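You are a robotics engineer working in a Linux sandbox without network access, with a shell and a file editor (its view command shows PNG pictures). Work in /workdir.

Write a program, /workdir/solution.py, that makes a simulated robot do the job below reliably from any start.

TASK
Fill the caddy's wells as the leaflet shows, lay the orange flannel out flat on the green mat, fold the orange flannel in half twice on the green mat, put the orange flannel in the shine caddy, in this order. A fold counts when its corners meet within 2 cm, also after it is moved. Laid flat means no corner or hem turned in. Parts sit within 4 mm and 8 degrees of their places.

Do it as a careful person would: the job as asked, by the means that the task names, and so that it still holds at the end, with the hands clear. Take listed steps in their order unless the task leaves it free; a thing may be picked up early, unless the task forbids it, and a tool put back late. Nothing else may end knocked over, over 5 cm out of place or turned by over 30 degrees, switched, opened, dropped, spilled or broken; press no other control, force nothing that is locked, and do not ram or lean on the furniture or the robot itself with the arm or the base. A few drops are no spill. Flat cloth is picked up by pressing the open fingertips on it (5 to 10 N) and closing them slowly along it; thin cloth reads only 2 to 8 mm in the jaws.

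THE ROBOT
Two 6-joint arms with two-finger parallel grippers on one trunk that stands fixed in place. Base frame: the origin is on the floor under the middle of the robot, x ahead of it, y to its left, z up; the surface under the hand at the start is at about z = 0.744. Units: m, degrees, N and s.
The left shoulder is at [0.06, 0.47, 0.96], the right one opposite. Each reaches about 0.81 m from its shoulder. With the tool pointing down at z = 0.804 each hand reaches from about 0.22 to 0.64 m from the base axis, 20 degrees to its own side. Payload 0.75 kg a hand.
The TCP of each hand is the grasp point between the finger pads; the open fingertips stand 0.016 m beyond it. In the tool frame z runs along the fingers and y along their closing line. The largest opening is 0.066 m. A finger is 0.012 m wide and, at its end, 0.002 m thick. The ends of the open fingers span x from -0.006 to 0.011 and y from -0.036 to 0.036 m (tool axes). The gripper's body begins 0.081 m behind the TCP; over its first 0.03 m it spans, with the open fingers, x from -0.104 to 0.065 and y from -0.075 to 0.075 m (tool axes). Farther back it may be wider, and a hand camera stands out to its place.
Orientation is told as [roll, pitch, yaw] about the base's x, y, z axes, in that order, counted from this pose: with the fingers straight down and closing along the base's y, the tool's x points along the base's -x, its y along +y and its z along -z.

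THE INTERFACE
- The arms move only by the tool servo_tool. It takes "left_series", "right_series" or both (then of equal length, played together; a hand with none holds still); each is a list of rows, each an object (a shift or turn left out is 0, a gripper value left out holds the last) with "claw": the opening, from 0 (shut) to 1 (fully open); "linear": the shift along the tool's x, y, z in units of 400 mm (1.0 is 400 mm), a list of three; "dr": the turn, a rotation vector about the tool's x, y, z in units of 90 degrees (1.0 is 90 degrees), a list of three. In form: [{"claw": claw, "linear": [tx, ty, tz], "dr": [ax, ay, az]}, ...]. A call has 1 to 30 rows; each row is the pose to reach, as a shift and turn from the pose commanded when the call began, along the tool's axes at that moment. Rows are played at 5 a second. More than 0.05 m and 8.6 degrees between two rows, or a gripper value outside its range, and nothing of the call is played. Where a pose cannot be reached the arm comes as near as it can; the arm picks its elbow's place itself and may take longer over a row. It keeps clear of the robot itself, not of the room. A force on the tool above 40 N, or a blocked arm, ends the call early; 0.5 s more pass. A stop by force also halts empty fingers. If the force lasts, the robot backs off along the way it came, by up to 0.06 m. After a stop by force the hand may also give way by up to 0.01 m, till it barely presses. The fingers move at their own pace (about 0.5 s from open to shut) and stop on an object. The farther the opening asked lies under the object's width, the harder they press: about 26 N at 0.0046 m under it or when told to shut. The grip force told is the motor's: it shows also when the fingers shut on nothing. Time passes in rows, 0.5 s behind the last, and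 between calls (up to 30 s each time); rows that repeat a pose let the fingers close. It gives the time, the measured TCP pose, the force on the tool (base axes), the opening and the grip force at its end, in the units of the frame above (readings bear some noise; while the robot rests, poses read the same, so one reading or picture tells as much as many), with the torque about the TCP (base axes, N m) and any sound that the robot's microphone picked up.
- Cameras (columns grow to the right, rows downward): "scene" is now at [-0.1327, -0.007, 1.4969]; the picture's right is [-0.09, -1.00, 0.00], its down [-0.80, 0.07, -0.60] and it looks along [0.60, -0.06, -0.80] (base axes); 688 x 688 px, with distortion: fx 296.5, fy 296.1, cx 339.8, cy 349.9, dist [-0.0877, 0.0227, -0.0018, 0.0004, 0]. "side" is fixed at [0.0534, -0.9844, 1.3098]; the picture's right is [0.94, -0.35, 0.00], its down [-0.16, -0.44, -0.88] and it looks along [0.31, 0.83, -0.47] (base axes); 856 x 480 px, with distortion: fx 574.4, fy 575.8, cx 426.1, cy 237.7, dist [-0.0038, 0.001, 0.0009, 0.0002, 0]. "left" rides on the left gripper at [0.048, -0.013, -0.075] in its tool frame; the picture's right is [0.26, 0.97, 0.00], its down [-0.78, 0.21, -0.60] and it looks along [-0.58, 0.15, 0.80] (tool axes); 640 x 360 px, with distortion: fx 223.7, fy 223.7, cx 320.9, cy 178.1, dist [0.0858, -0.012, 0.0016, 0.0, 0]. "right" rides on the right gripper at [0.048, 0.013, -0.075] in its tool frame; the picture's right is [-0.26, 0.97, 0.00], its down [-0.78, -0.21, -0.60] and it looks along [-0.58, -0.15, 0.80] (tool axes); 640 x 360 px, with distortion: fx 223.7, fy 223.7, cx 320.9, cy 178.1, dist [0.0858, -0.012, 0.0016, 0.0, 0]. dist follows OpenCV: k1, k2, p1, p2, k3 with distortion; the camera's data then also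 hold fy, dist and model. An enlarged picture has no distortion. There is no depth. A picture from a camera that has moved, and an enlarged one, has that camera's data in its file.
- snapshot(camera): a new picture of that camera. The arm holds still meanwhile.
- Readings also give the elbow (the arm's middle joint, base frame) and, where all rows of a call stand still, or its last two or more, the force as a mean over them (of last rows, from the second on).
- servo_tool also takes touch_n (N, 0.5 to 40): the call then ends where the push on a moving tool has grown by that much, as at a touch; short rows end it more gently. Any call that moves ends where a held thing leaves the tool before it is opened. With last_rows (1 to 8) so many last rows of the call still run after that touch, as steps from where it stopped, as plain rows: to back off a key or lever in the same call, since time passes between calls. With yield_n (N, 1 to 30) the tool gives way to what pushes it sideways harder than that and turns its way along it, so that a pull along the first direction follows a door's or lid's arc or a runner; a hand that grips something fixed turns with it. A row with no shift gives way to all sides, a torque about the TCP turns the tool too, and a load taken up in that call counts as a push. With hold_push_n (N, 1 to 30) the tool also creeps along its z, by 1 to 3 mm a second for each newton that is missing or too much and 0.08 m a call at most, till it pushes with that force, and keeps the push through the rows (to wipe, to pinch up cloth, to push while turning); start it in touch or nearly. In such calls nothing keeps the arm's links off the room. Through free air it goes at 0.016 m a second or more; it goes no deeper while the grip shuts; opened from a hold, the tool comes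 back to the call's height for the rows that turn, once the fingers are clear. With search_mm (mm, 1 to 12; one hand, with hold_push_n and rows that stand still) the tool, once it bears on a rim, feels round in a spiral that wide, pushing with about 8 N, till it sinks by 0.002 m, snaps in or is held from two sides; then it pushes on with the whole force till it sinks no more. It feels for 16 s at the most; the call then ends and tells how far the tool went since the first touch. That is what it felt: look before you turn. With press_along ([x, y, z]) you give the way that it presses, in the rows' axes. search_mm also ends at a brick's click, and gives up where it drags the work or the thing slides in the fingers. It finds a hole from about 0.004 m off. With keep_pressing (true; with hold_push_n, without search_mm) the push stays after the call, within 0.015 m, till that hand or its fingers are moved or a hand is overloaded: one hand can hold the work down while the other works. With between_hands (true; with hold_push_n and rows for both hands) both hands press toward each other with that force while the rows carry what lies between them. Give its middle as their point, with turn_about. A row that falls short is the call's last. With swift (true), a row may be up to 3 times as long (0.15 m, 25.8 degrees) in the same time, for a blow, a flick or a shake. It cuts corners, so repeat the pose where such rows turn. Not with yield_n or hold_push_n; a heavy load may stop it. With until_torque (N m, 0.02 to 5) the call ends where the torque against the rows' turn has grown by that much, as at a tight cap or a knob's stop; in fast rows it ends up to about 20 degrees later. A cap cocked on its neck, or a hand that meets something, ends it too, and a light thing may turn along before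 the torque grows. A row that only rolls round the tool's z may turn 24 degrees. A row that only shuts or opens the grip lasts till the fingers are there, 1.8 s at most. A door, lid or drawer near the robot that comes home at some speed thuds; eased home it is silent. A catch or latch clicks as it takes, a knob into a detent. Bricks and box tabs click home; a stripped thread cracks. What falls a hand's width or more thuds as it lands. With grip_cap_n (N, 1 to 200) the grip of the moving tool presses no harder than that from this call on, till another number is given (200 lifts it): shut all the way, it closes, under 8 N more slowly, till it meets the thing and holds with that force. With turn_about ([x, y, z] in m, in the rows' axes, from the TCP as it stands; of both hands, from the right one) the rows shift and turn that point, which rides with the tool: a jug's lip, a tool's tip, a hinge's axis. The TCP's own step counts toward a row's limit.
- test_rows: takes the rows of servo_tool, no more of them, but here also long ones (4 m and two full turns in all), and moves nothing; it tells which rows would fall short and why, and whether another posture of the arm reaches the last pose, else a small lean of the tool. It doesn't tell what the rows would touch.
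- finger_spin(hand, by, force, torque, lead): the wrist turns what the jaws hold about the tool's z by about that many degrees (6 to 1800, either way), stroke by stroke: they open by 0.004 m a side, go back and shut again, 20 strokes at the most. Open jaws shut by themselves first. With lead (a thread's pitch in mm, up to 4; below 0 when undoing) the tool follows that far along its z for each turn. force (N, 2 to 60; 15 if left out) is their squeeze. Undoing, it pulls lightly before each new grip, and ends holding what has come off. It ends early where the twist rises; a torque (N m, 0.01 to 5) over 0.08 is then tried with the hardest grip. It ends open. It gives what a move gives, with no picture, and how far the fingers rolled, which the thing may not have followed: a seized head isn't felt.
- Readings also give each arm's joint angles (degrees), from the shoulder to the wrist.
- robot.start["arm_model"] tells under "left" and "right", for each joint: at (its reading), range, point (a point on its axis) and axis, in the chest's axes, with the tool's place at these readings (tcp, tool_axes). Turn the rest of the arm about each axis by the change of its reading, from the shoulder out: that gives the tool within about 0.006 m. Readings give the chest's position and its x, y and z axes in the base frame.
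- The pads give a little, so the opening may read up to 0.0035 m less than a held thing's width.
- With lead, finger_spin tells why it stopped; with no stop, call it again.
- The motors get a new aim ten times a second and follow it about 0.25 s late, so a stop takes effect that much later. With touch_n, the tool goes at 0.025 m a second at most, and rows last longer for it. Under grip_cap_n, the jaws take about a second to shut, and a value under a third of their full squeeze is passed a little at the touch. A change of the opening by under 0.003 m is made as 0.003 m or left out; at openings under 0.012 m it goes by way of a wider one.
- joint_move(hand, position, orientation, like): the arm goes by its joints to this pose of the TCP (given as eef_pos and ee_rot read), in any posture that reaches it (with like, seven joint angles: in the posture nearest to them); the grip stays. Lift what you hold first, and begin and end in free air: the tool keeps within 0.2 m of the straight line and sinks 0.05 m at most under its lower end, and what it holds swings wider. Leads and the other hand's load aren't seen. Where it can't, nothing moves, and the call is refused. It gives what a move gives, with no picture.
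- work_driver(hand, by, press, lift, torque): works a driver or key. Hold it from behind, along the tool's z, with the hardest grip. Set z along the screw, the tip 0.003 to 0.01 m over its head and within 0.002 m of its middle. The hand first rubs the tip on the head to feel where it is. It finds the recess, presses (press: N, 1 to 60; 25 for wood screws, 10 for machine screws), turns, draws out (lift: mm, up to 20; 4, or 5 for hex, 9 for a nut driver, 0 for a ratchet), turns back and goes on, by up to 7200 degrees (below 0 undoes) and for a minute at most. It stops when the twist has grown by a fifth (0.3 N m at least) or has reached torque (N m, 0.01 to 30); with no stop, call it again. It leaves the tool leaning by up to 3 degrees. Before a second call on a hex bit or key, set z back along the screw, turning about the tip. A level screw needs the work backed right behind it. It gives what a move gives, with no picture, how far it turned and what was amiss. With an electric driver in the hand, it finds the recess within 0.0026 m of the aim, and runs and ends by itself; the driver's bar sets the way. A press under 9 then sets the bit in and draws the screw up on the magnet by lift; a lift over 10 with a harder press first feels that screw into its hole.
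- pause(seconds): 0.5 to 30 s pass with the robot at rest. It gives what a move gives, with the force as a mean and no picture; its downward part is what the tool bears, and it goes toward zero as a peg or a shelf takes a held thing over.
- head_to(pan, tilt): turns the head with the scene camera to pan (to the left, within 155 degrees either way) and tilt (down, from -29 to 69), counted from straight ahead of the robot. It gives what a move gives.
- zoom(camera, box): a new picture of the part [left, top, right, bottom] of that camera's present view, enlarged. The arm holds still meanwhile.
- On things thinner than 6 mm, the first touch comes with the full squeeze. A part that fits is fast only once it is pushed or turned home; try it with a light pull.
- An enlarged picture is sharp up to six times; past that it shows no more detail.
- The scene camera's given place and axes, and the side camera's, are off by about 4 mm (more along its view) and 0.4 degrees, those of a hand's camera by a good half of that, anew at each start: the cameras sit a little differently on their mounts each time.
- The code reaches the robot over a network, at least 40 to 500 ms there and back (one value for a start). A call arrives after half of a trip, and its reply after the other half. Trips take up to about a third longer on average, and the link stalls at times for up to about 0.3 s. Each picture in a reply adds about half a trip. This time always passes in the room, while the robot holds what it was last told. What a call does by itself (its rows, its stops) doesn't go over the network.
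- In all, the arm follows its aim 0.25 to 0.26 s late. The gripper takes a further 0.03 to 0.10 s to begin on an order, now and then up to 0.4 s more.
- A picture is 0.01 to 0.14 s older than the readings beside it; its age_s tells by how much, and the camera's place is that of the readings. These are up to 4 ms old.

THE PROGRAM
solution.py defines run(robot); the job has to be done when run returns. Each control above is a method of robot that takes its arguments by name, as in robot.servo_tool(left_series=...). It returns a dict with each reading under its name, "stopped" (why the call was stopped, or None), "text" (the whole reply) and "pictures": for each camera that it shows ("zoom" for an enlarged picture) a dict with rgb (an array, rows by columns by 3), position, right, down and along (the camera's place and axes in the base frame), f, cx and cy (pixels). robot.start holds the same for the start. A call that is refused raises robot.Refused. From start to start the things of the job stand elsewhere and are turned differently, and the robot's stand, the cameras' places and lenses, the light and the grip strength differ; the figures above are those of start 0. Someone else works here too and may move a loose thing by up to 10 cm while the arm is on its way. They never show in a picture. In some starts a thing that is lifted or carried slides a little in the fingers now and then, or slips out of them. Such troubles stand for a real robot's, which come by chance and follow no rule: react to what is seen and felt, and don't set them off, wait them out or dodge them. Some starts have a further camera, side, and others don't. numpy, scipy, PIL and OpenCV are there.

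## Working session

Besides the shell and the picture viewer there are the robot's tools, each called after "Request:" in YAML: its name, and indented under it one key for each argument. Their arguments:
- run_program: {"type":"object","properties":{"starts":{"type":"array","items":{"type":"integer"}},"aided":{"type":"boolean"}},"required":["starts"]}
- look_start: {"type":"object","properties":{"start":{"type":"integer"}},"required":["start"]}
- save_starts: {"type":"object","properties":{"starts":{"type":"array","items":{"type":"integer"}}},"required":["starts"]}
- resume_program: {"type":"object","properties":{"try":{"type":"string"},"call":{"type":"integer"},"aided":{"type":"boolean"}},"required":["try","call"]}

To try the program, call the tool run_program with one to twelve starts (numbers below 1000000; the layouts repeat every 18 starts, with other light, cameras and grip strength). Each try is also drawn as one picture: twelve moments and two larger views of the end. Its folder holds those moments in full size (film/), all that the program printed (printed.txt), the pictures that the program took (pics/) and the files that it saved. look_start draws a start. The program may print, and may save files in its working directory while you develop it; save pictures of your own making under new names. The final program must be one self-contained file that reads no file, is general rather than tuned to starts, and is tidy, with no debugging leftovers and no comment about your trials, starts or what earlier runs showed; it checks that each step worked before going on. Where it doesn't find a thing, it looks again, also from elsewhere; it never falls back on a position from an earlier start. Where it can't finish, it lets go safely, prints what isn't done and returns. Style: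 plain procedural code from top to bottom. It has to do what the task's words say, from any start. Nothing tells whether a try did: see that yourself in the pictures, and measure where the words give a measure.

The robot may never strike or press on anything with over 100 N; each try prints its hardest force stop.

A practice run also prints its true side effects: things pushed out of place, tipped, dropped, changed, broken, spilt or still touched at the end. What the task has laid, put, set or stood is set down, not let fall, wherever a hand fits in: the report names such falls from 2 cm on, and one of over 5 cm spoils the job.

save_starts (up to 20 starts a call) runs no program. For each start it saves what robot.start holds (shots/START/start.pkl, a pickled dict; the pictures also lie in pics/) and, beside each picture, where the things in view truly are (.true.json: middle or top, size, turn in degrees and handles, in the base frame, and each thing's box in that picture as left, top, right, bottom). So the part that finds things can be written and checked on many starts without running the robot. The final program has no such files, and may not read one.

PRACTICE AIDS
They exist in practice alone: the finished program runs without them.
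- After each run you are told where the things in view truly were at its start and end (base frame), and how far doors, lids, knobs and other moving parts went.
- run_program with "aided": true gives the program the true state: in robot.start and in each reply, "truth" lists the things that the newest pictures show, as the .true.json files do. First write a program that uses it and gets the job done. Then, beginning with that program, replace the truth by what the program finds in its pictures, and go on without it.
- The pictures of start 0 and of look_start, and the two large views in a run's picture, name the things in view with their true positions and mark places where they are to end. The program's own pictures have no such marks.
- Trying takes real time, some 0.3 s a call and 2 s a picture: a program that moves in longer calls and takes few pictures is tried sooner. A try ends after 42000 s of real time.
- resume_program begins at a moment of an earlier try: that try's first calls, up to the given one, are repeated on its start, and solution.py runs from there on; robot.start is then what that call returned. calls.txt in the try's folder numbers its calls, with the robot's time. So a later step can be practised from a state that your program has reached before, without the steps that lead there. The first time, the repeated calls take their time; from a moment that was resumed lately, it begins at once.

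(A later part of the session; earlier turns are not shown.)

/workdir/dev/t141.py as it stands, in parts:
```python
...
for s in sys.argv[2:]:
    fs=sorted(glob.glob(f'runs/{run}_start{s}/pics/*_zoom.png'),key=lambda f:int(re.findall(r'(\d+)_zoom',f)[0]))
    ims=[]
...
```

View /workdir/pics/m.png

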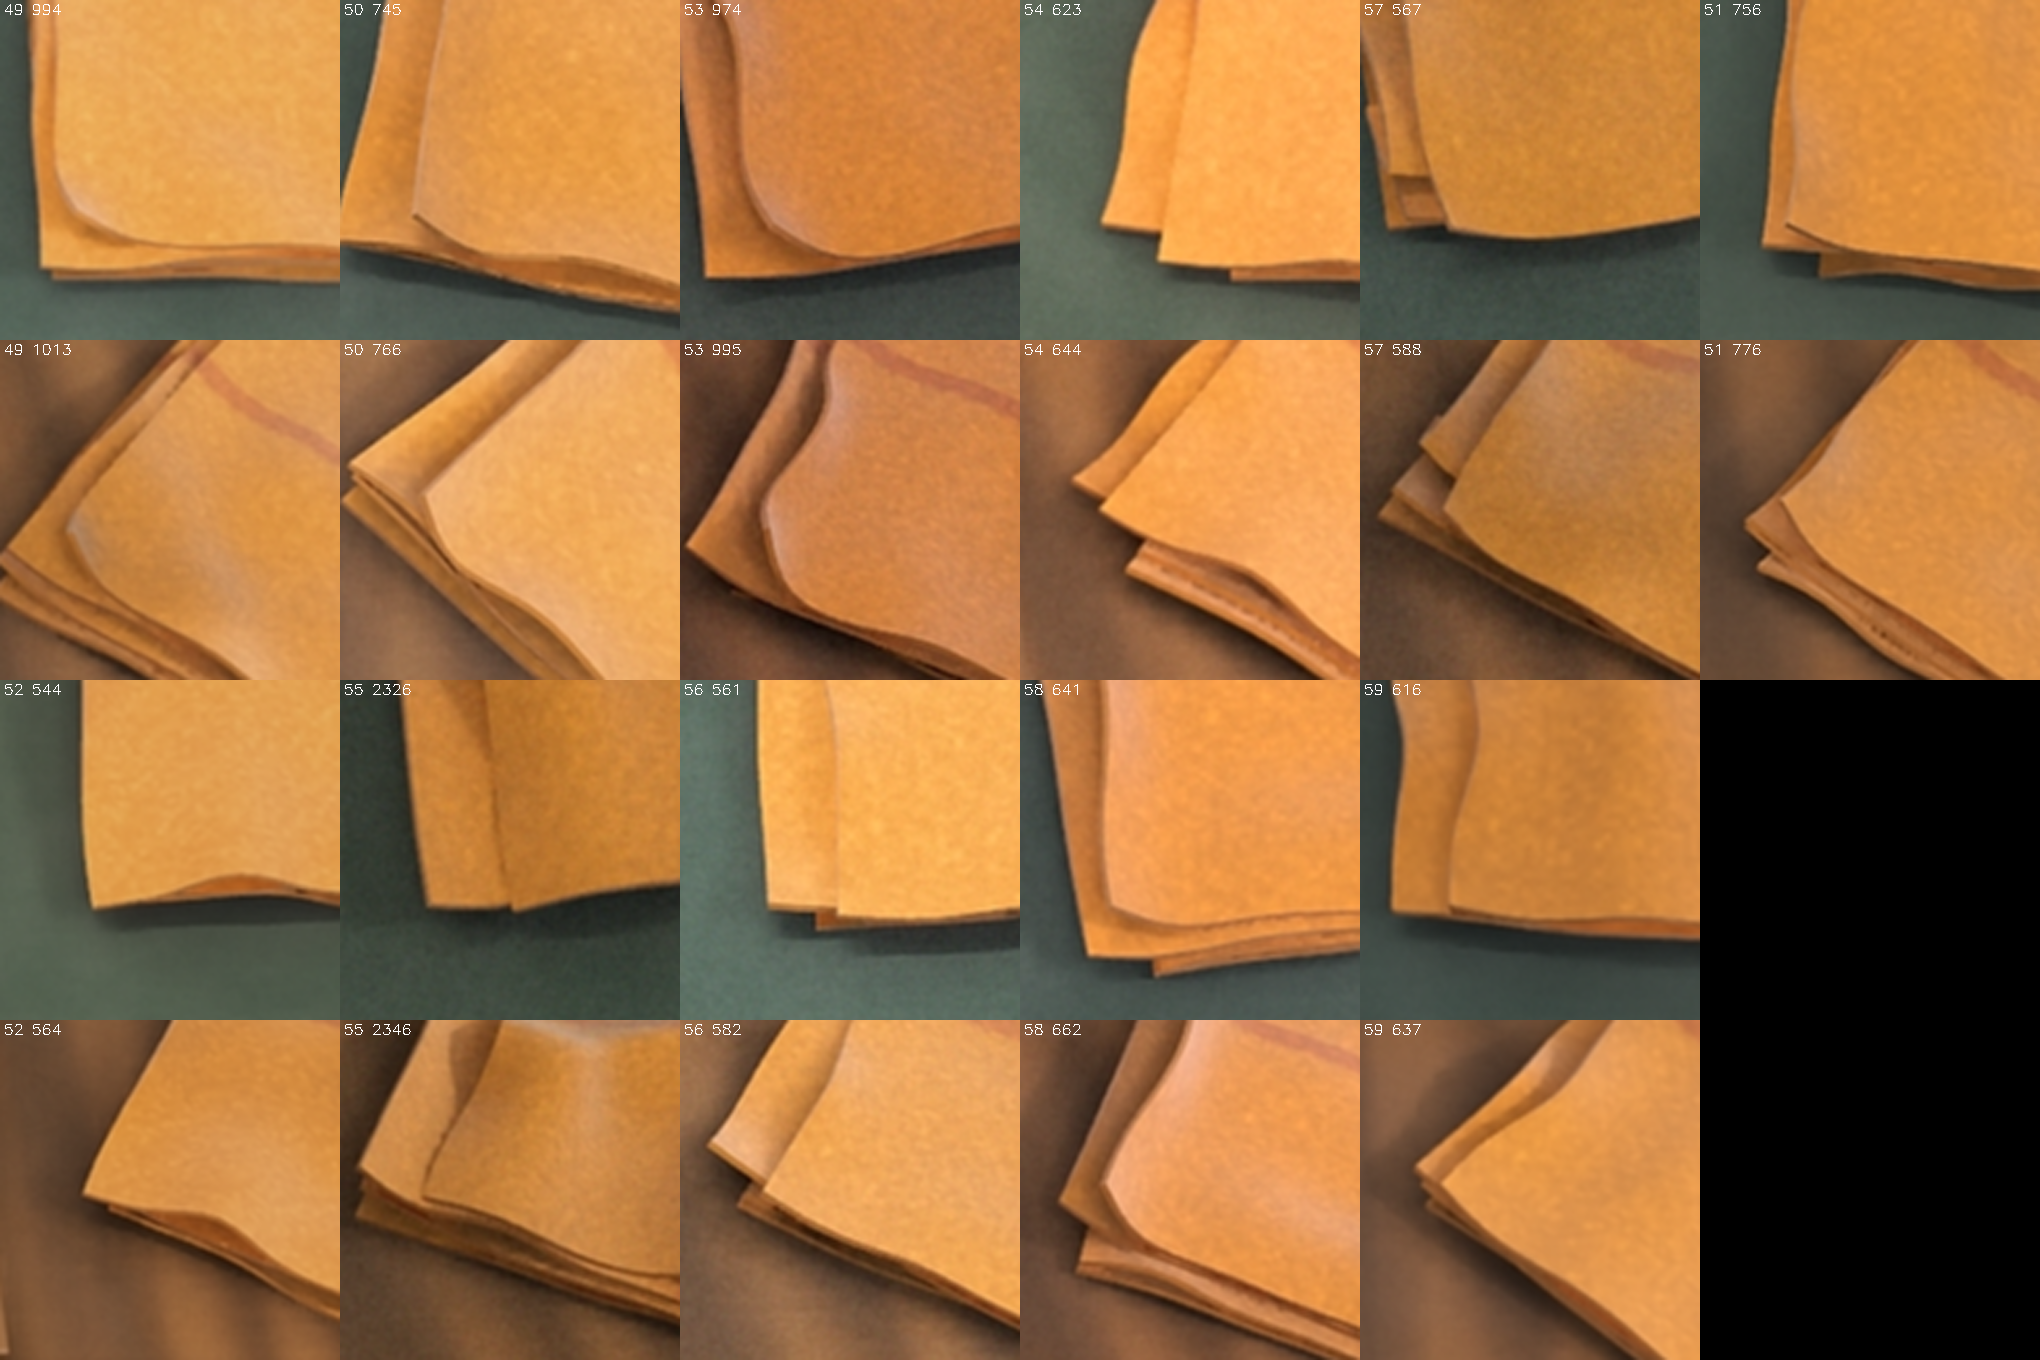

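```bash
cd /workdir && cat dev/45_hems.py dev/47_iron.py dev/40_cloth.py
```

```text
# ---------------------------------------------------------------- holding the flannel by a hem

HEM = 0.03  # how much of a hem is gathered into the jaws
HEM_WIDTH = 0.04
SIDE_GAP = 0.018  # how far from its ends both hands pinch a hem
HANGING = 0.24  # how far the flannel hangs down from them
FACE_TO_FACE, BACK_TO_BACK = 14, -18  # the pitch of the hands. Back to back, they come much nearer to each other
# Reach and rise of the hands as the free hem meets the mat. It has to brush the mat first, or it tucks under.
BRUSH = ((-0.087, 0.042), (-0.087, 0.022), (-0.04, 0.009), (0.008, -0.004), (0.053, -0.036), (0.097, -0.077),
         (0.14, -0.108), (0.18, -0.132))


def line_of(left, right):
    """The middle, bearing and length of the line from a point on the right to one on the left."""
    return (left + right) / 2, bearing(left - right), np.linalg.norm((left - right)[:2])


def hem_spot(hem, index):
    """A point of a hem, and the way into the flannel from there."""
    near = hem[max(index - 14, 0):index + 15]
    return near.mean(0), np.cross(UP, level(near[-1] - near[0]))


def hem_grip(hand, spot, toward, pitch, roll=0.0, depth=HEM - HEM_WIDTH / 2):
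    """A pose with the jaws across a hem, their middle so deep inside a spot, or None. Rolled, the outer finger bears.

    The fingers lean along the hem toward a point. With a pitch below zero, the hand has its back to that point."""
    point, inward = spot
    inside, along = point + depth * inward, np.cross(inward, UP)
    if np.all(np.abs(to_frame(state["caddy"], inside)[:2]) < CADDY_HALF + 0.025):
        return None
    facing = bearing(along if (along @ (toward - point) > 0) == (pitch >= 0) else -along)
    return pressing(hand, inside, facing, pitch, roll * inward)


def hem_grips(spots, least=FACE_TO_FACE, **options):
    """Poses of both hands at two spots of a hem, or None if they have no room there."""
    for pitch in least + np.sign(least) * np.array([0, 8, 16]):
        poses = {hand: hem_grip(hand, spots[hand], spots[other(hand)][0], pitch, **options) for hand in HANDS}
        if None in poses.values():
            break
        if apart(poses):
            return poses
    return None


def come_over(poses):
    """Brings leaning hands over their poses from the side of their wrists, so that they keep clear of each other."""
    approach({hand: shifted(pose, -0.06 * at_height(pose[1][:, 2], 0.0)) for hand, pose in poses.items()})


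def pinch_hem(poses, spots):
    """Gathers a hem against the fingers that stand on the cloth. False, with the hands clear, if one stays empty."""
    come_over(poses)
    if pinch(poses, {hand: (HEM_WIDTH / 2 + 0.001) * spots[hand][1] for hand in poses}, HEM_WIDTH):
        log("HEM", ["%.4f" % thickness(hand) for hand in poses])
        return True
    let_go(poses)
    return False


def hem_poses(points, yaw, pitch):
    """Poses of the hands that hold a hem at two points, with their jaws along a bearing."""
    return side_by_side({hand: (point, yaw - SIDE[hand] * np.sign(pitch) * math.pi / 2,
                                -SIDE[hand] * abs(pitch) * heading(yaw + math.pi / 2))
                         for hand, point in zip(HANDS, points)})


def hem_hold(place, reach, height, hold):
    """Poses of the hands at a height over the mat and so far beyond a place. The hold is their span and their pitch."""
    points = from_frame(place, [[reach, SIDE[hand] * hold[0] / 2, MAT_Z + height] for hand in HANDS])
    return hem_poses(points, place[2], hold[1])


def follow_both(path, step):
    follow({hand: [poses[hand] for poses in path] for hand in HANDS}, step=step)


def carry_hem(place, stages, hold, step):
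    """Takes the hem in both hands through stages, each a reach beyond a place and a height."""
    follow_both([hem_hold(place, reach, height, hold) for reach, height in stages], step)


def brush_stages(place, length):
    """The stages that land a hem, this far below the hands, at a place. They keep clear of the robot's stand."""
    reaches, rises = np.transpose(BRUSH)
    lacking = np.maximum(PLATFORM_X + 0.025 - place[0] - reaches[:3], 0)
    return np.c_[reaches + np.r_[lacking, lacking[2] * np.array([0.6, 0.4, 0.2, 0.0, 0.0])], length + rises]


def lift_by_hem(poses, spots, hold, place):
    """Both hands pinch a hem, peel the flannel off and carry it to a place. False if they missed."""
    if not pinch_hem(poses, spots):
        return False
    middle, across, _ = line_of(held_point("left"), held_point("right"))
    peeled = np.r_[(middle + 0.04 * (spots["left"][1] + spots["right"][1]))[:2], across - math.pi / 2]
    reach, height = brush_stages(place, HANGING)[0]
    way = np.r_[from_frame(place, [reach, 0.0, 0.0])[:2] - peeled[:2], wrapped(place[2] - peeled[2])]
    path = [hem_hold(peeled, 0.0, 0.18, hold)]
    path += [hem_hold(peeled + share * way, 0.0, height, hold) for share in np.linspace(0, 1, 5)]
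    follow_both(path, 0.025)
    return holding(HANDS)


def land_hem(place, hold, lowerings):
    """Lands the free hem of the hanging flannel at a place, and again from other heights till it lies spread there.

    Gives the frame at the middle of that hem, or None if it isn't spread, and the frame that the hands went along."""
    region = corners_of(np.r_[from_frame(place, [0.03, 0, 0])[:2], place[2]], (0.1, FLANNEL / 2 + 0.05), CLOTH_Z)
    track, free, miss = place, None, np.zeros(3)
    for count, (lower, change) in enumerate(zip(lowerings, np.diff(lowerings, prepend=0.0))):
        track = np.r_[from_frame(track, [change, 0.0, 0.0] - miss)[:2], place[2]]
        stages = brush_stages(track, HANGING - lower)
        if count:
            carry_hem(track, [(0.09, stages[0, 1])], hold, 0.03)
        carry_hem(track, stages[:2], hold, 0.025)
        peek(HANDS, "hang")
        carry_hem(track, stages[2:], hold, 0.06)
        flannel = map_flannel(scene_zoom(region), region.min(0), region.max(0))
        VIEWS[-1][1]["tag"] = "look free"; cloth("free")
        if flannel is None or not holding(HANDS):
            return None, track
        left, right, flaw = near_hem(flannel, place[2])
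        log("FREE", np.ravel([to_frame(place, c)[:2] for c in (left, right)]), "flaw %.3f" % flaw)
        middle, across, _ = line_of(left, right)
        free = np.r_[middle[:2], across - math.pi / 2] if flaw < SPREAD else None
        miss = to_frame(place, middle) * (flaw < SPREAD, flaw < 2 * SPREAD, 0.0)
        if free is not None and miss[0] > -0.017 and abs(miss[1]) < 0.012:
            break
    return free, track


def leaflet_room(start):
    """How far the hands may reach beyond a frame, short of the leaflet."""
    return MAT_HALF - 0.012 - to_frame(state["mat"], np.r_[start[:2], 0.0])[0]


def sweep_hem(start, reach, end, hold, height):
    """Lets the hem go, so far beyond a frame, and sweeps its gathered flap over with the nearer fingers."""
    set_jaws({hand: 0.022 for hand in HANDS}, 3)
    end = min(end, leaflet_room(start))
    carry_hem(start, [((reach + end) / 2, 0.015), (end, height)], hold, 0.008)
    peek(HANDS, "swept")
    go(goals(HANDS), 0.045 * UP, step=0.02)


def lay_out(start, hold):
    """Lays the rest of the flannel down beyond its landed hem."""
    reach = min(FLANNEL - HEM, leaflet_room(start))
    carry_hem(start, [(reach - 0.02, 0.06), (reach, 0.018)], hold, 0.02)
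    sweep_hem(start, reach, reach + 0.048, hold, 0.01)


def near_spots(flannel, gaps):
    """The spots for both hands, these gaps from the ends of the near hem. Where it is raised, its stripe tells."""
    left, right, _ = near_hem(flannel, flannel["frame"][2])
    along, dents = level(right - left), dent_depths(flannel, left, right)
    depths = np.minimum(np.median([dents[3:15], dents[-15:-3]], 1),
                        stripe_depths(flannel, left, right)[::2] - FIRST_STRIPE + 0.005)
    ends = [end + SIDE[hand] * gap * along + max(depth, -0.025) * np.cross(UP, along)
            for hand, end, gap, depth in zip(HANDS, (left, right), gaps, depths)]
    return {hand: (end, np.cross(UP, level(ends[1] - ends[0]))) for hand, end in zip(HANDS, ends)}


# ---------------------------------------------------------------- smoothing hems

STROKE = {"roll": -2.5, "depth": FULL_OPENING / 2}  # the inner finger bears, and the outer one ends on the spot


def stroke(poses, inward):
    """One finger of each hand holds the cloth while the other strokes it outward, till the jaws are open at a pose."""
    firsts = {hand: shifted(pose, FULL_OPENING / 2 * inward) for hand, pose in poses.items()}
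    come_over(firsts)
    go(firsts, 0.03 * UP, step=0.02, jaws=0.0)
    press(firsts, 6.0)
    slide_jaws({hand: -FULL_OPENING / 2 * inward for hand in poses}, FULL_OPENING)
    peek(poses, "swept")
    rise(poses, 0.035 * UP)


def grips_at(point, inward, **options):
    """Each hand that reaches a spot of a hem, with its pose and the way along its jaws, the best first."""
    for slant, hand in itertools.product(np.radians([0, 20, -20, 40, -40]), nearer_first(point)):
        way = heading(bearing(inward) + slant)
        pose = hem_grip(hand, (point, way), point + outward(hand, point), 0, **options)
        if pose is not None and is_free(hand, *shifted(pose, options["depth"] * way), 0.0):
            yield hand, pose, way


def stroke_spot(point, inward):
    """One hand strokes the cloth out toward a point. False if no hand reaches it."""
    for hand, pose, way in grips_at(point, inward, **STROKE):
        log("STROKE", hand, point, "%.0f" % math.degrees(bearing(way)))
        park([other(hand)])
        stroke({hand: pose}, way)
        return True
    return False


def crimp(point, inward):
    """One hand comes down on a raised hem, pinches a low ridge there and opens it, so that the hem stays down."""
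    for hand, pose, way in itertools.islice(grips_at(point, inward, depth=0.023), 1):
        log("CRIMP", hand, point, "%.0f %.0f" % (math.degrees(bearing(inward)), math.degrees(bearing(way))), np.degrees(attitude(pose[1])[1]).round())
        park([other(hand)])
        come_over({hand: shifted(pose, 0.02 * way)})
        go({hand: pose}, 0.02 * way + 0.028 * UP, step=0.02, jaws=0.038)
        settle([hand], 0.0015, 1)
        press({hand: pose}, 8.0)
        set_jaws({hand: 0.022}, 6)
        peek([hand], "ridge")
        set_jaws({hand: 0.044}, 8)
        rise([hand], 0.06 * UP)


def far_spots(left, right):
    """The spots for both hands at the very ends of a far hem."""
    along = level(right - left)
    return {hand: (end + SIDE[hand] * 0.013 * along, np.cross(along, UP)) for hand, end in zip(HANDS, (left, right))}


def stroke_hem(left, right, pitch):
    """Strokes out both ends of the far hem, with both hands at once where they have room."""
    spots = far_spots(left, right)
    poses = hem_grips(spots, pitch, **STROKE)
    log("IRON", left, right, bool(poses))
    if poses:
        stroke(poses, spots["left"][1])
    else:
        for spot in spots.values():
            stroke_spot(*spot)


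# ---------------------------------------------------------------- handling cloth


def pressing(hand, point, facing, pitch=0, tilt=np.zeros(3)):
    """A free pose with both fingertips on the surface at a point, pitched about as asked, or None."""
    for lean in sorted(range(-44, 45, 2), key=lambda lean: abs(lean - pitch)):
        heel = 0.0035 + 0.003 * abs(math.sin(math.radians(lean)))
        pose = leaning(hand, surface_at(point) + heel * UP, facing, heading(facing), [lean], tilt)
        if pose is not None:
            return pose
    return None


def thickness(hand):
    """What the shut jaws hold, with what their squeeze takes away."""
    return opening(hand) + 0.000022 * state["readings"][hand + "_finger_force"]


def holding(hands):
    return all(opening(hand) > 0.001 for hand in hands)


def bear_down(hands, push):
    """Has the motors press the fingertips straight down with a force, where they stand."""
    aims = {}
    for hand in hands:
        q, first = readings_for(hand, *state["goal"][hand]), state["aim"][hand]
        state["push"][hand], state["going"][hand] = push, np.array([0.0, push > 0, 0.0, 0.0, 0.0, 0.0])
        last = motor_aim(hand, q, state["going"][hand])
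        aims[hand] = [blend(hand, first, last, share, False) for share in (0.25, 0.5, 0.75, 1.0)]
    play(aims)


def slide_jaws(shifts, width):
    """Brings the pressing jaws slowly to a width while each hand moves by its shift. At last they shut at once."""
    first, starts, push = max(opening(hand) for hand in shifts), goals(shifts), max(state["push"].values())
    for _ in range(4):
        now = max(opening(hand) for hand in shifts)
        widths = np.linspace(now, width, math.ceil(abs(width - now) / 0.0045 + 1e-6) + 1)[1:]
        widths = np.repeat(np.r_[widths[:-1][widths[:-1] > 0.012], width], 2)
        shares = (np.convolve(np.r_[now, widths], [0.5, 0.5], "valid") - first) / (width - first)
        paths = {hand: [shifted(starts[hand], shift * share) for share in shares] for hand, shift in shifts.items()}
        if not follow(paths, widths=widths)["stopped"]:
            break
        for hand, shift in shifts.items():
            state["goal"][hand] = shifted(starts[hand], shift * (opening(hand) - first) / (width - first))
        if all(abs(opening(hand) - width) < 0.004 for hand in shifts):
            break
        bear_down(shifts, push)
    set_jaws({hand: width for hand in shifts})


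def rise(hands, shift):
    """Lifts the hands off the surface that they pressed on."""
    bear_down(hands, 0.0)
    go(goals(hands), shift, step=0.012)


def press(poses, push):
    """Sets the fingertips down exactly, from just above, and presses."""
    go(poses, 0.004 * UP, step=0.007)
    settle(poses, 0.0008, 3)
    go(poses, step=0.004)
    bear_down(poses, push)


def pinch(poses, shifts, width, push=8.0, lift=0.02 * UP):
    """From above their poses, presses the open fingertips on the cloth, closes them along it and lifts a little.

    Each hand moves by its shift as the jaws gather the cloth. One that stays empty tries again, more firmly."""
    empty = poses
    for more in (0.0, 3.0):
        go(empty, 0.025 * UP, step=0.02, jaws=width)
        press(empty, push + more)
        peek(empty, "push")
        slide_jaws({hand: shifts[hand] for hand in empty}, 0.0)
        peek(empty, "shut")
        rise(empty, lift)
        peek(empty, "up")
        empty = {hand: pose for hand, pose in empty.items() if thickness(hand) < 0.0017}
        if not empty:
            return True
    return False


def let_go(hands):
    """Opens the jaws over the cloth and lifts them clear of it."""
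    set_jaws({hand: 0.04 for hand in hands}, 4)
    go(goals(hands), 0.06 * UP, step=0.02)


def drag(starts, ends):
    """Presses the shut fingertips of both hands on the cloth at two points and slides it. False if they can't reach."""
    for hands, facing in itertools.product((HANDS, HANDS[::-1]), np.radians([70, 55, 40, 25, 10])):
        first, last = ({hand: pressing(hand, point, -SIDE[hand] * facing, 10) for hand, point in zip(hands, points)}
                       for points in (starts, ends))
        if None not in [*first.values(), *last.values()] and apart(first) and apart(last):
            approach(first)
            go(first, 0.02 * UP, step=0.02, jaws=0.0)
            press(first, 5.0)
            go(last, step=0.008)
            rise(HANDS, 0.06 * UP)
            return True
    return False


def slide_flannel(flannel, place):
    """Draws the open flannel to a place by the two quarters that lead. False if the hands can't do that."""
    corners, frame = corners_of((0.0, 0.0, 0.0), (0.095, 0.095), CLOTH_Z), frame_of(flannel["square"])
    lead = corners[np.argsort(corners @ to_frame(frame, np.r_[place[:2], 0.0]))[2:]]
    lead = lead[np.argsort(-lead[:, 1])]
    log("SLIDE", frame, place)
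    return drag(from_frame(frame, lead), from_frame(place, lead))
```

```bash
cd /workdir && cat > dev/t142.py <<'EOF'
import sys,glob,cv2,numpy as np,re,json
d=sys.argv[1]; a,b,size,cols=map(int,sys.argv[2:6]); ims=[]
for f in sorted(glob.glob(f'runs/{d}/pics/*_zoom.png'),key=lambda f:int(re.findall(r'(\d+)_zoom',f)[0])):
    n=int(re.findall(r'(\d+)_zoom',f)[0])
    if not a<=n<=b: continue
    im=cv2.imread(f)
    if im.shape[0]!=im.shape[1]: continue
    im=cv2.resize(im,(size,size),interpolation=cv2.INTER_AREA); cv2.putText(im,str(n),(3,12),0,0.4,(255,255,255),1); ims.append(im)
print(len(ims))
while len(ims)%cols: ims.append(ims[0]*0)
cv2.imwrite('pics/m.png',np.vstack([np.hstack(ims[i:i+cols]) for i in range(0,len(ims),cols)]))
EOF
python3 dev/t142.py 122_start48 150 4000 130 15; grep -c . runs/122_start48/calls.txt; grep -i "stop" runs/122_start48/calls.txt | head
```

```text
242
3538
```

View /workdir/pics/m.png

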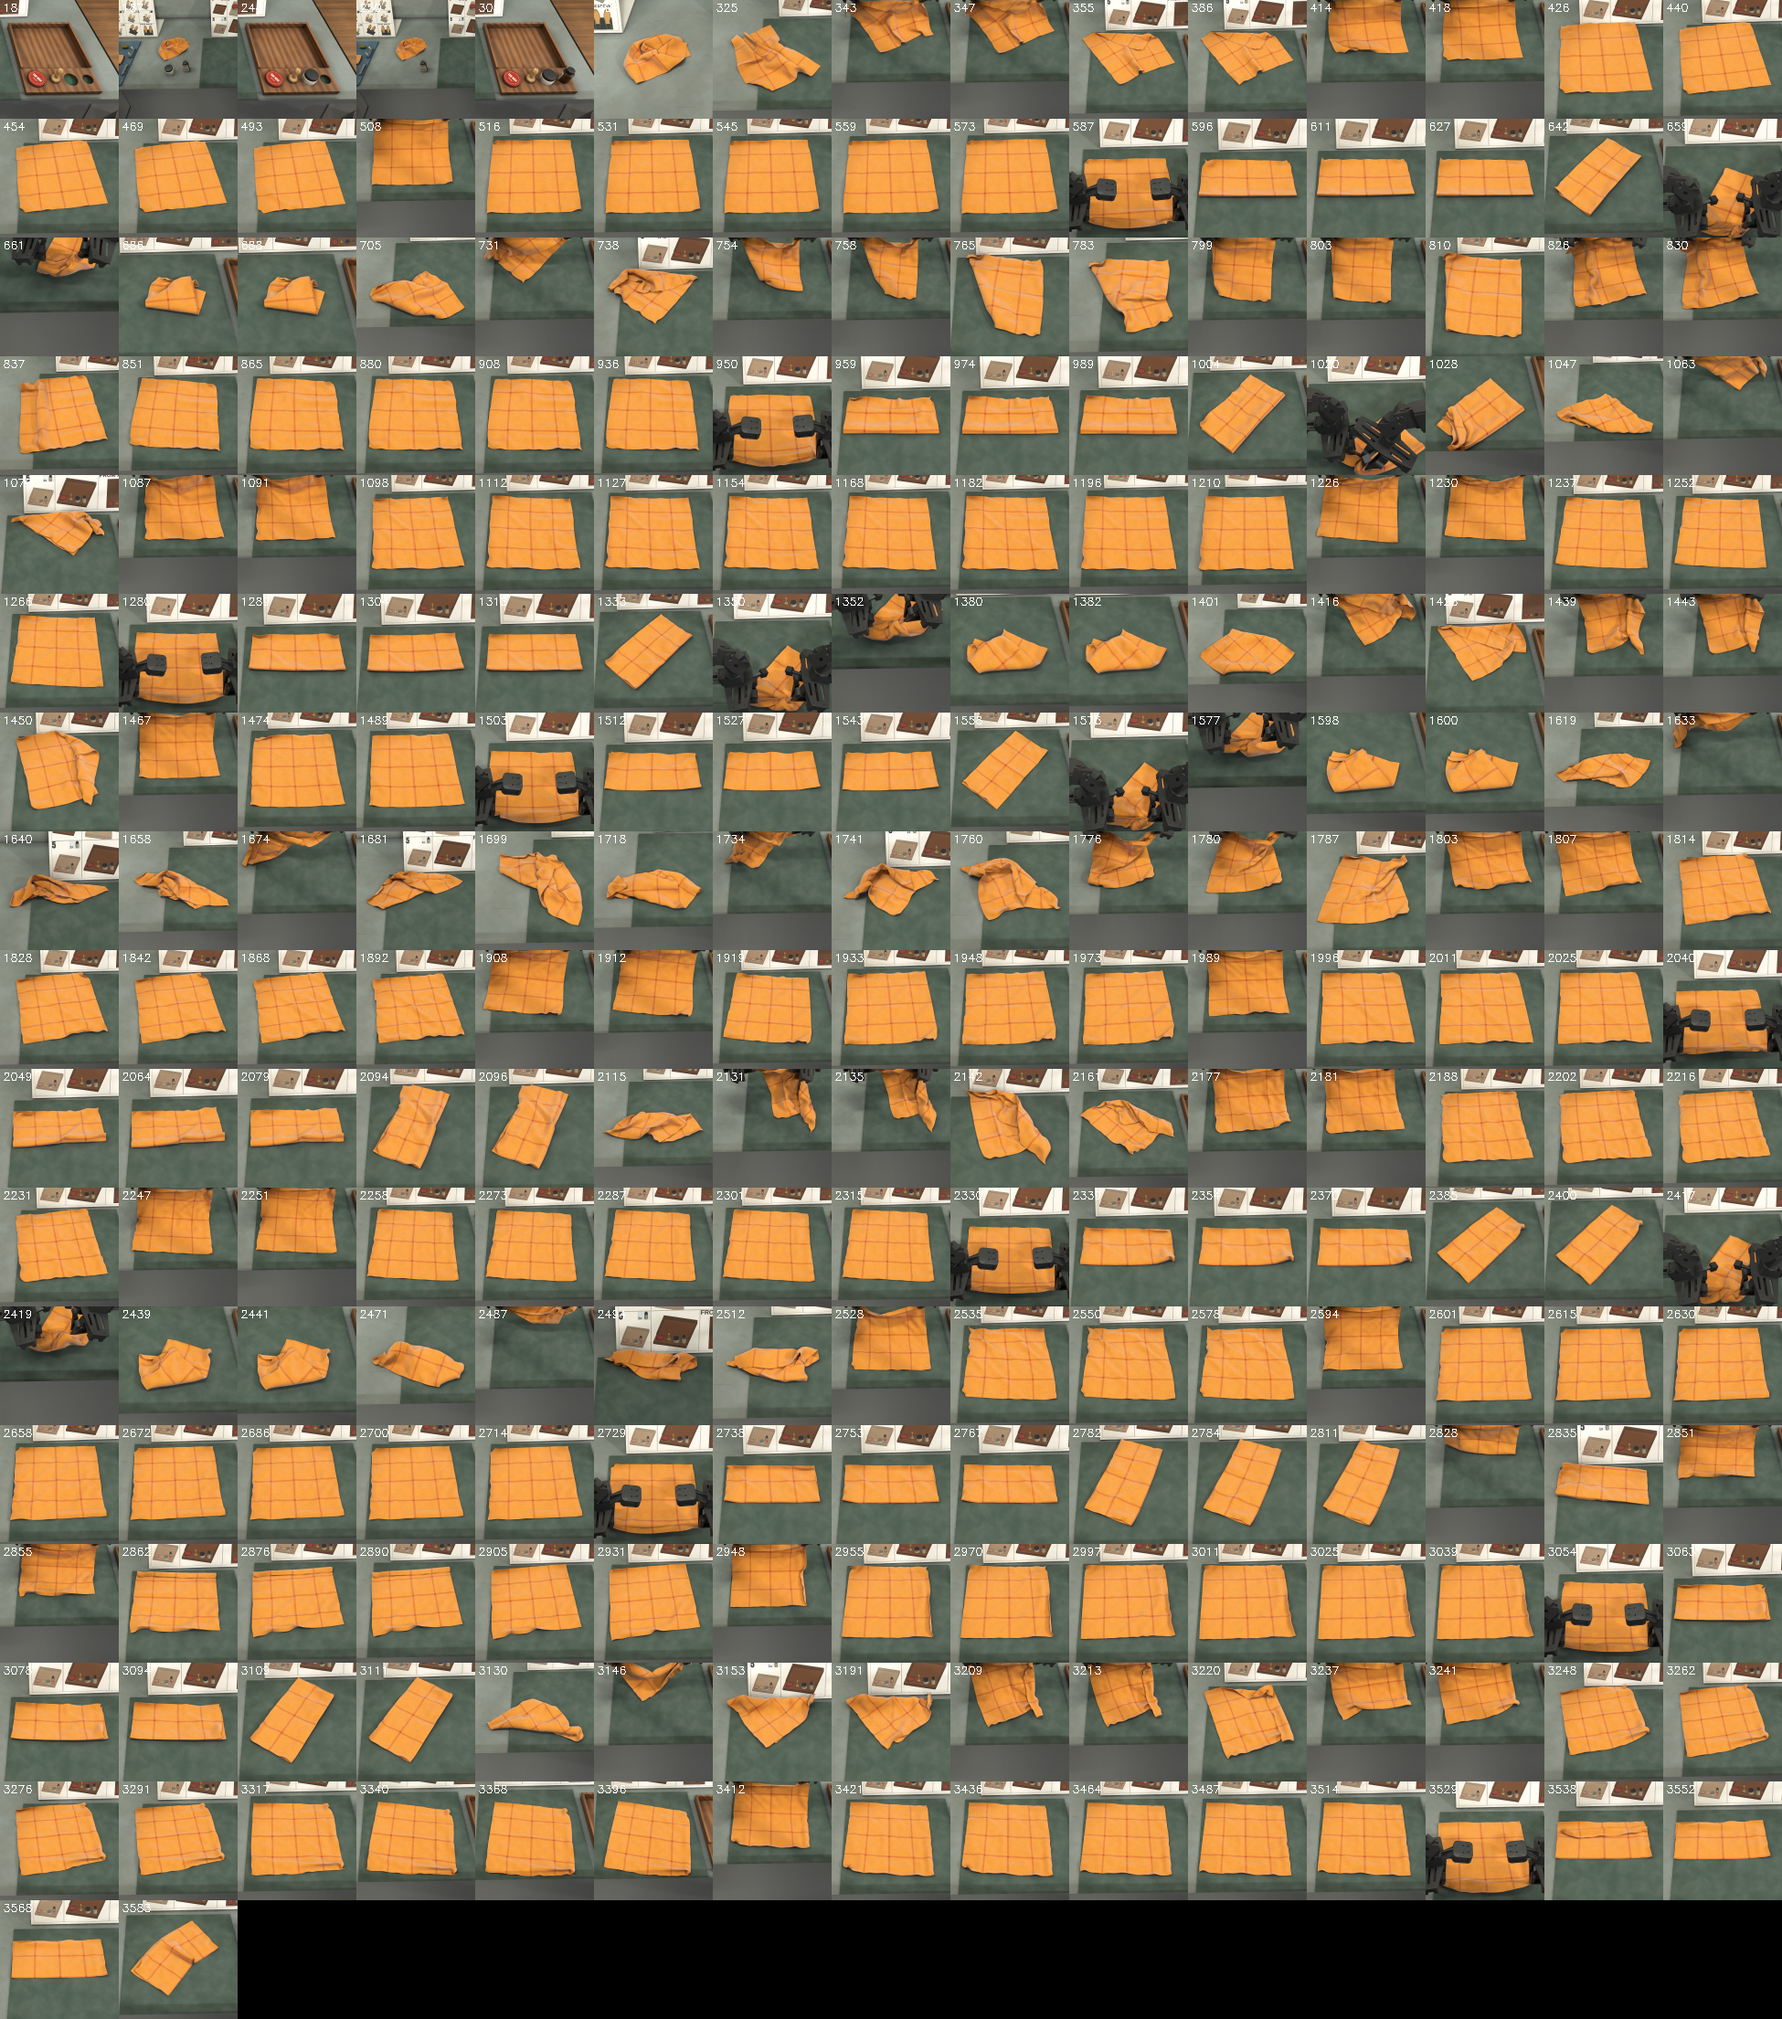

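```bash
cd /workdir && sed -n 600,640p runs/122_start48/calls.txt | cut -c1-200; ls runs/122_start48; cat runs/122_start48/pics/627_zoom.json | head -c 600; python3 dev/t142.py 122_start48 626 660 500 3; cat dev/25_hands.py
```

```text
600 985.6 s servo_tool
601 986.9 s servo_tool
602 988.1 s servo_tool
603 989.0 s servo_tool
604 990.1 s servo_tool
605 990.9 s servo_tool
606 991.8 s servo_tool
607 993.3 s servo_tool
608 997.3 s servo_tool
609 998.2 s servo_tool
610 999.6 s servo_tool
611 1000.7 s servo_tool
612 1007.4 s servo_tool
613 1012.9 s servo_tool
614 1013.8 s servo_tool
615 1013.9 s zoom
616 1015.8 s servo_tool
617 1015.9 s zoom
618 1021.1 s servo_tool
619 1022.0 s servo_tool
620 1022.9 s servo_tool
621 1023.0 s snapshot
622 1029.3 s servo_tool
623 1030.2 s servo_tool
624 1031.1 s servo_tool
625 1031.2 s snapshot
626 1037.2 s servo_tool
627 1038.3 s servo_tool
628 1038.5 s snapshot
629 1044.9 s servo_tool
630 1045.8 s servo_tool
631 1046.6 s servo_tool
632 1046.8 s snapshot
633 1053.4 s servo_tool
634 1054.5 s servo_tool
635 1055.3 s servo_tool
636 1057.0 s servo_tool
637 1058.3 s servo_tool
638 1065.0 s servo_tool
639 1067.2 s servo_tool
640 1067.4 s snapshot
calls.txt
film
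film.png
pics
printed.txt
solution.py
{"position": [-0.1259, -0.0012, 1.5063], "right": [-0.0141, -0.9999, 0.0], "down": [-0.723, 0.0102, -0.6908], "along": [0.6907, -0.0098, -0.7231], "f": 1829.4, "cx": 256.1, "cy": 146.4, "age_s": 0.116}3


# ---------------------------------------------------------------- placing the fingertips

# Points that enclose the gripper's body, the housing on its front and the camera on its back, in tool axes.
HAND_HULL = np.array([[x, y, z] for x in (-0.035, 0.035) for y in (-0.075, 0.075) for z in (-0.075, -0.15)]
                     + [[x, y, z] for x, z in ((-0.104, -0.081), (-0.13, -0.11), (-0.11, -0.15), (0.068, -0.06))
                        for y in (-0.028, 0.028)])


def tips_at(point, axes):
    return point - axes @ FINGERTIP, axes


def tips_of(hand):
    position, axes = hand_pose(hand)
    return position + axes @ FINGERTIP


def shifted(pose, shift):
    return pose[0] + shift, pose[1]


def level(vector):
    return unit(at_height(vector, 0.0))


def other(hand):
    return HANDS[hand == "left"]


def nearer_first(point):
    return sorted(HANDS, key=lambda hand: np.linalg.norm(point - SHOULDER[hand]))


def surface_at(points):
    """The points on the bench, the mat or the caddy under or over these."""
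    points = np.array(points, float)
    in_caddy = to_frame(state["caddy"], points)[..., :2]
    on_mat = np.all(np.abs(to_frame(state["mat"], points)[..., :2]) < MAT_HALF + 0.01, -1)
    points[..., 2] = np.where(np.all(np.abs(in_caddy) < CADDY_HALF, -1),
                              np.where(in_caddy[..., 0] < DECK_BACK, DECK_Z, TRAY_Z), np.where(on_mat, MAT_Z, BENCH_Z))
    return points


def is_free(hand, position, axes, width=0.05):
    """Whether a pose is within reach, with a little to spare, and clear of bench, robot's stand and leaflet."""
    if not within_reach(hand, position + 0.012 * outward(hand, position) - 0.01 * UP, axes):
        return False
    fingers = [[x * (0.008 + 0.3 * rise), y * (width / 2 + 0.004 + 0.55 * rise), TIP - rise]
               for rise in np.arange(0.036, 0.08, 0.006) for x in (1, -1) for y in (1, -1)]
    shape = np.r_[HAND_HULL, fingers]
    aim = motor_aim(hand, readings_for(hand, position, axes), 0.0)
    hull = position + shape @ axes.T
    both = np.r_[hull, aim[0] + shape @ aim[1].T]
    beyond = to_frame(state["mat"], hull)[:, 0] - MAT_HALF - 0.5 * (hull[:, 2] - BENCH_Z)
    return bool(hull[:, 2].min() > MAT_Z + 0.006
                and not np.any((both[:, 0] < PLATFORM_X) & (both[:, 2] < PLATFORM_Z + 0.005))
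                and not np.any((beyond > 0) & (hull[:, 2] < 1.03) & (hull[:, 1] < state["mat"][1] + 0.13)))


def leaning(hand, point, facing, toward, leans, tilt=np.zeros(3)):
    """The first free pose with the fingertips at a point, among those that lean toward a direction by these degrees."""
    for lean in leans:
        pose = tips_at(point, tool_axes(facing, np.radians(lean * toward + tilt)))
        if is_free(hand, *pose):
            return pose
    return None


def carrying(hand, point, facing, tilt=np.zeros(3), least=0):
    """A free pose with the fingertips at a point, or as near it as there is one, leaning no more than it must."""
    home = at_height(SHOULDER[hand] + 0.35 * heading(-0.7 * SIDE[hand]), max(point[2], 0.9))
    for share in np.linspace(0, 1, 41):
        place = point + share * (home - point)
        pose = (leaning(hand, place, facing, outward(hand, place), range(least, 75, 2), tilt)
                or leaning(hand, place, facing, -heading(0), range(3, 31, 3), tilt))
        if pose is not None:
            return pose
    raise Trouble("a place is out of reach")


def apart(poses):
    """Whether the two hands are clear of each other in these poses."""
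    hulls = [poses[hand][0] + HAND_HULL @ poses[hand][1].T for hand in HANDS]
    ways = np.array([heading(angle) + slope * UP
                     for angle in np.arange(0, 6.3, 0.1) for slope in (-0.4, -0.2, 0, 0.2, 0.4)]).T
    return bool(np.any((hulls[0] @ ways).min(0) > (hulls[1] @ ways).max(0)))


def side_by_side(wanted):
    """Poses of both hands, each for a point, a facing and a tilt. They lean outward till they clear each other."""
    for least in range(0, 50, 6):
        poses = {hand: carrying(hand, *wanted[hand], least) for hand in HANDS}
        if apart(poses):
            break
    return poses


def go(poses, shift=np.zeros(3), **options):
    return follow({hand: [shifted(pose, shift)] for hand, pose in poses.items()}, **options)


def goals(hands):
    return {hand: state["goal"][hand] for hand in hands}


def approach(poses, height=0.07):
    """Brings hands from where they are to a height over their poses, keeping well above the bench."""
    paths = {}
    for hand, pose in poses.items():
        above = shifted(pose, height * UP)
        on_way = blend(hand, state["goal"][hand], above, 0.6, True)
        paths[hand] = [(at_height(on_way[0], max(on_way[0][2], 0.93)), on_way[1]), above]
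    follow(paths, step=0.045, swing=True)


def push_down(hands, push):
    """The options of a call in which the hands press straight down."""
    down = np.zeros(3)
    for hand in hands:
        high, low = (pose_of(hand, readings_for(hand, *shifted(state["goal"][hand], z * UP))) for z in (0.0, -0.01))
        down += unit(low[0] - high[0]) @ state["aim"][hand][1]
    return {"hold_push_n": push, "press_along": unit(down).tolist()}


def pitched(facing, pitch):
    return tool_axes(facing, pitch * heading(facing))


def facing_of(hand):
    return attitude(state["goal"][hand][1])[0]


def held_point(hand):
    position, axes = state["goal"][hand]
    return position + axes @ FINGERTIP
```

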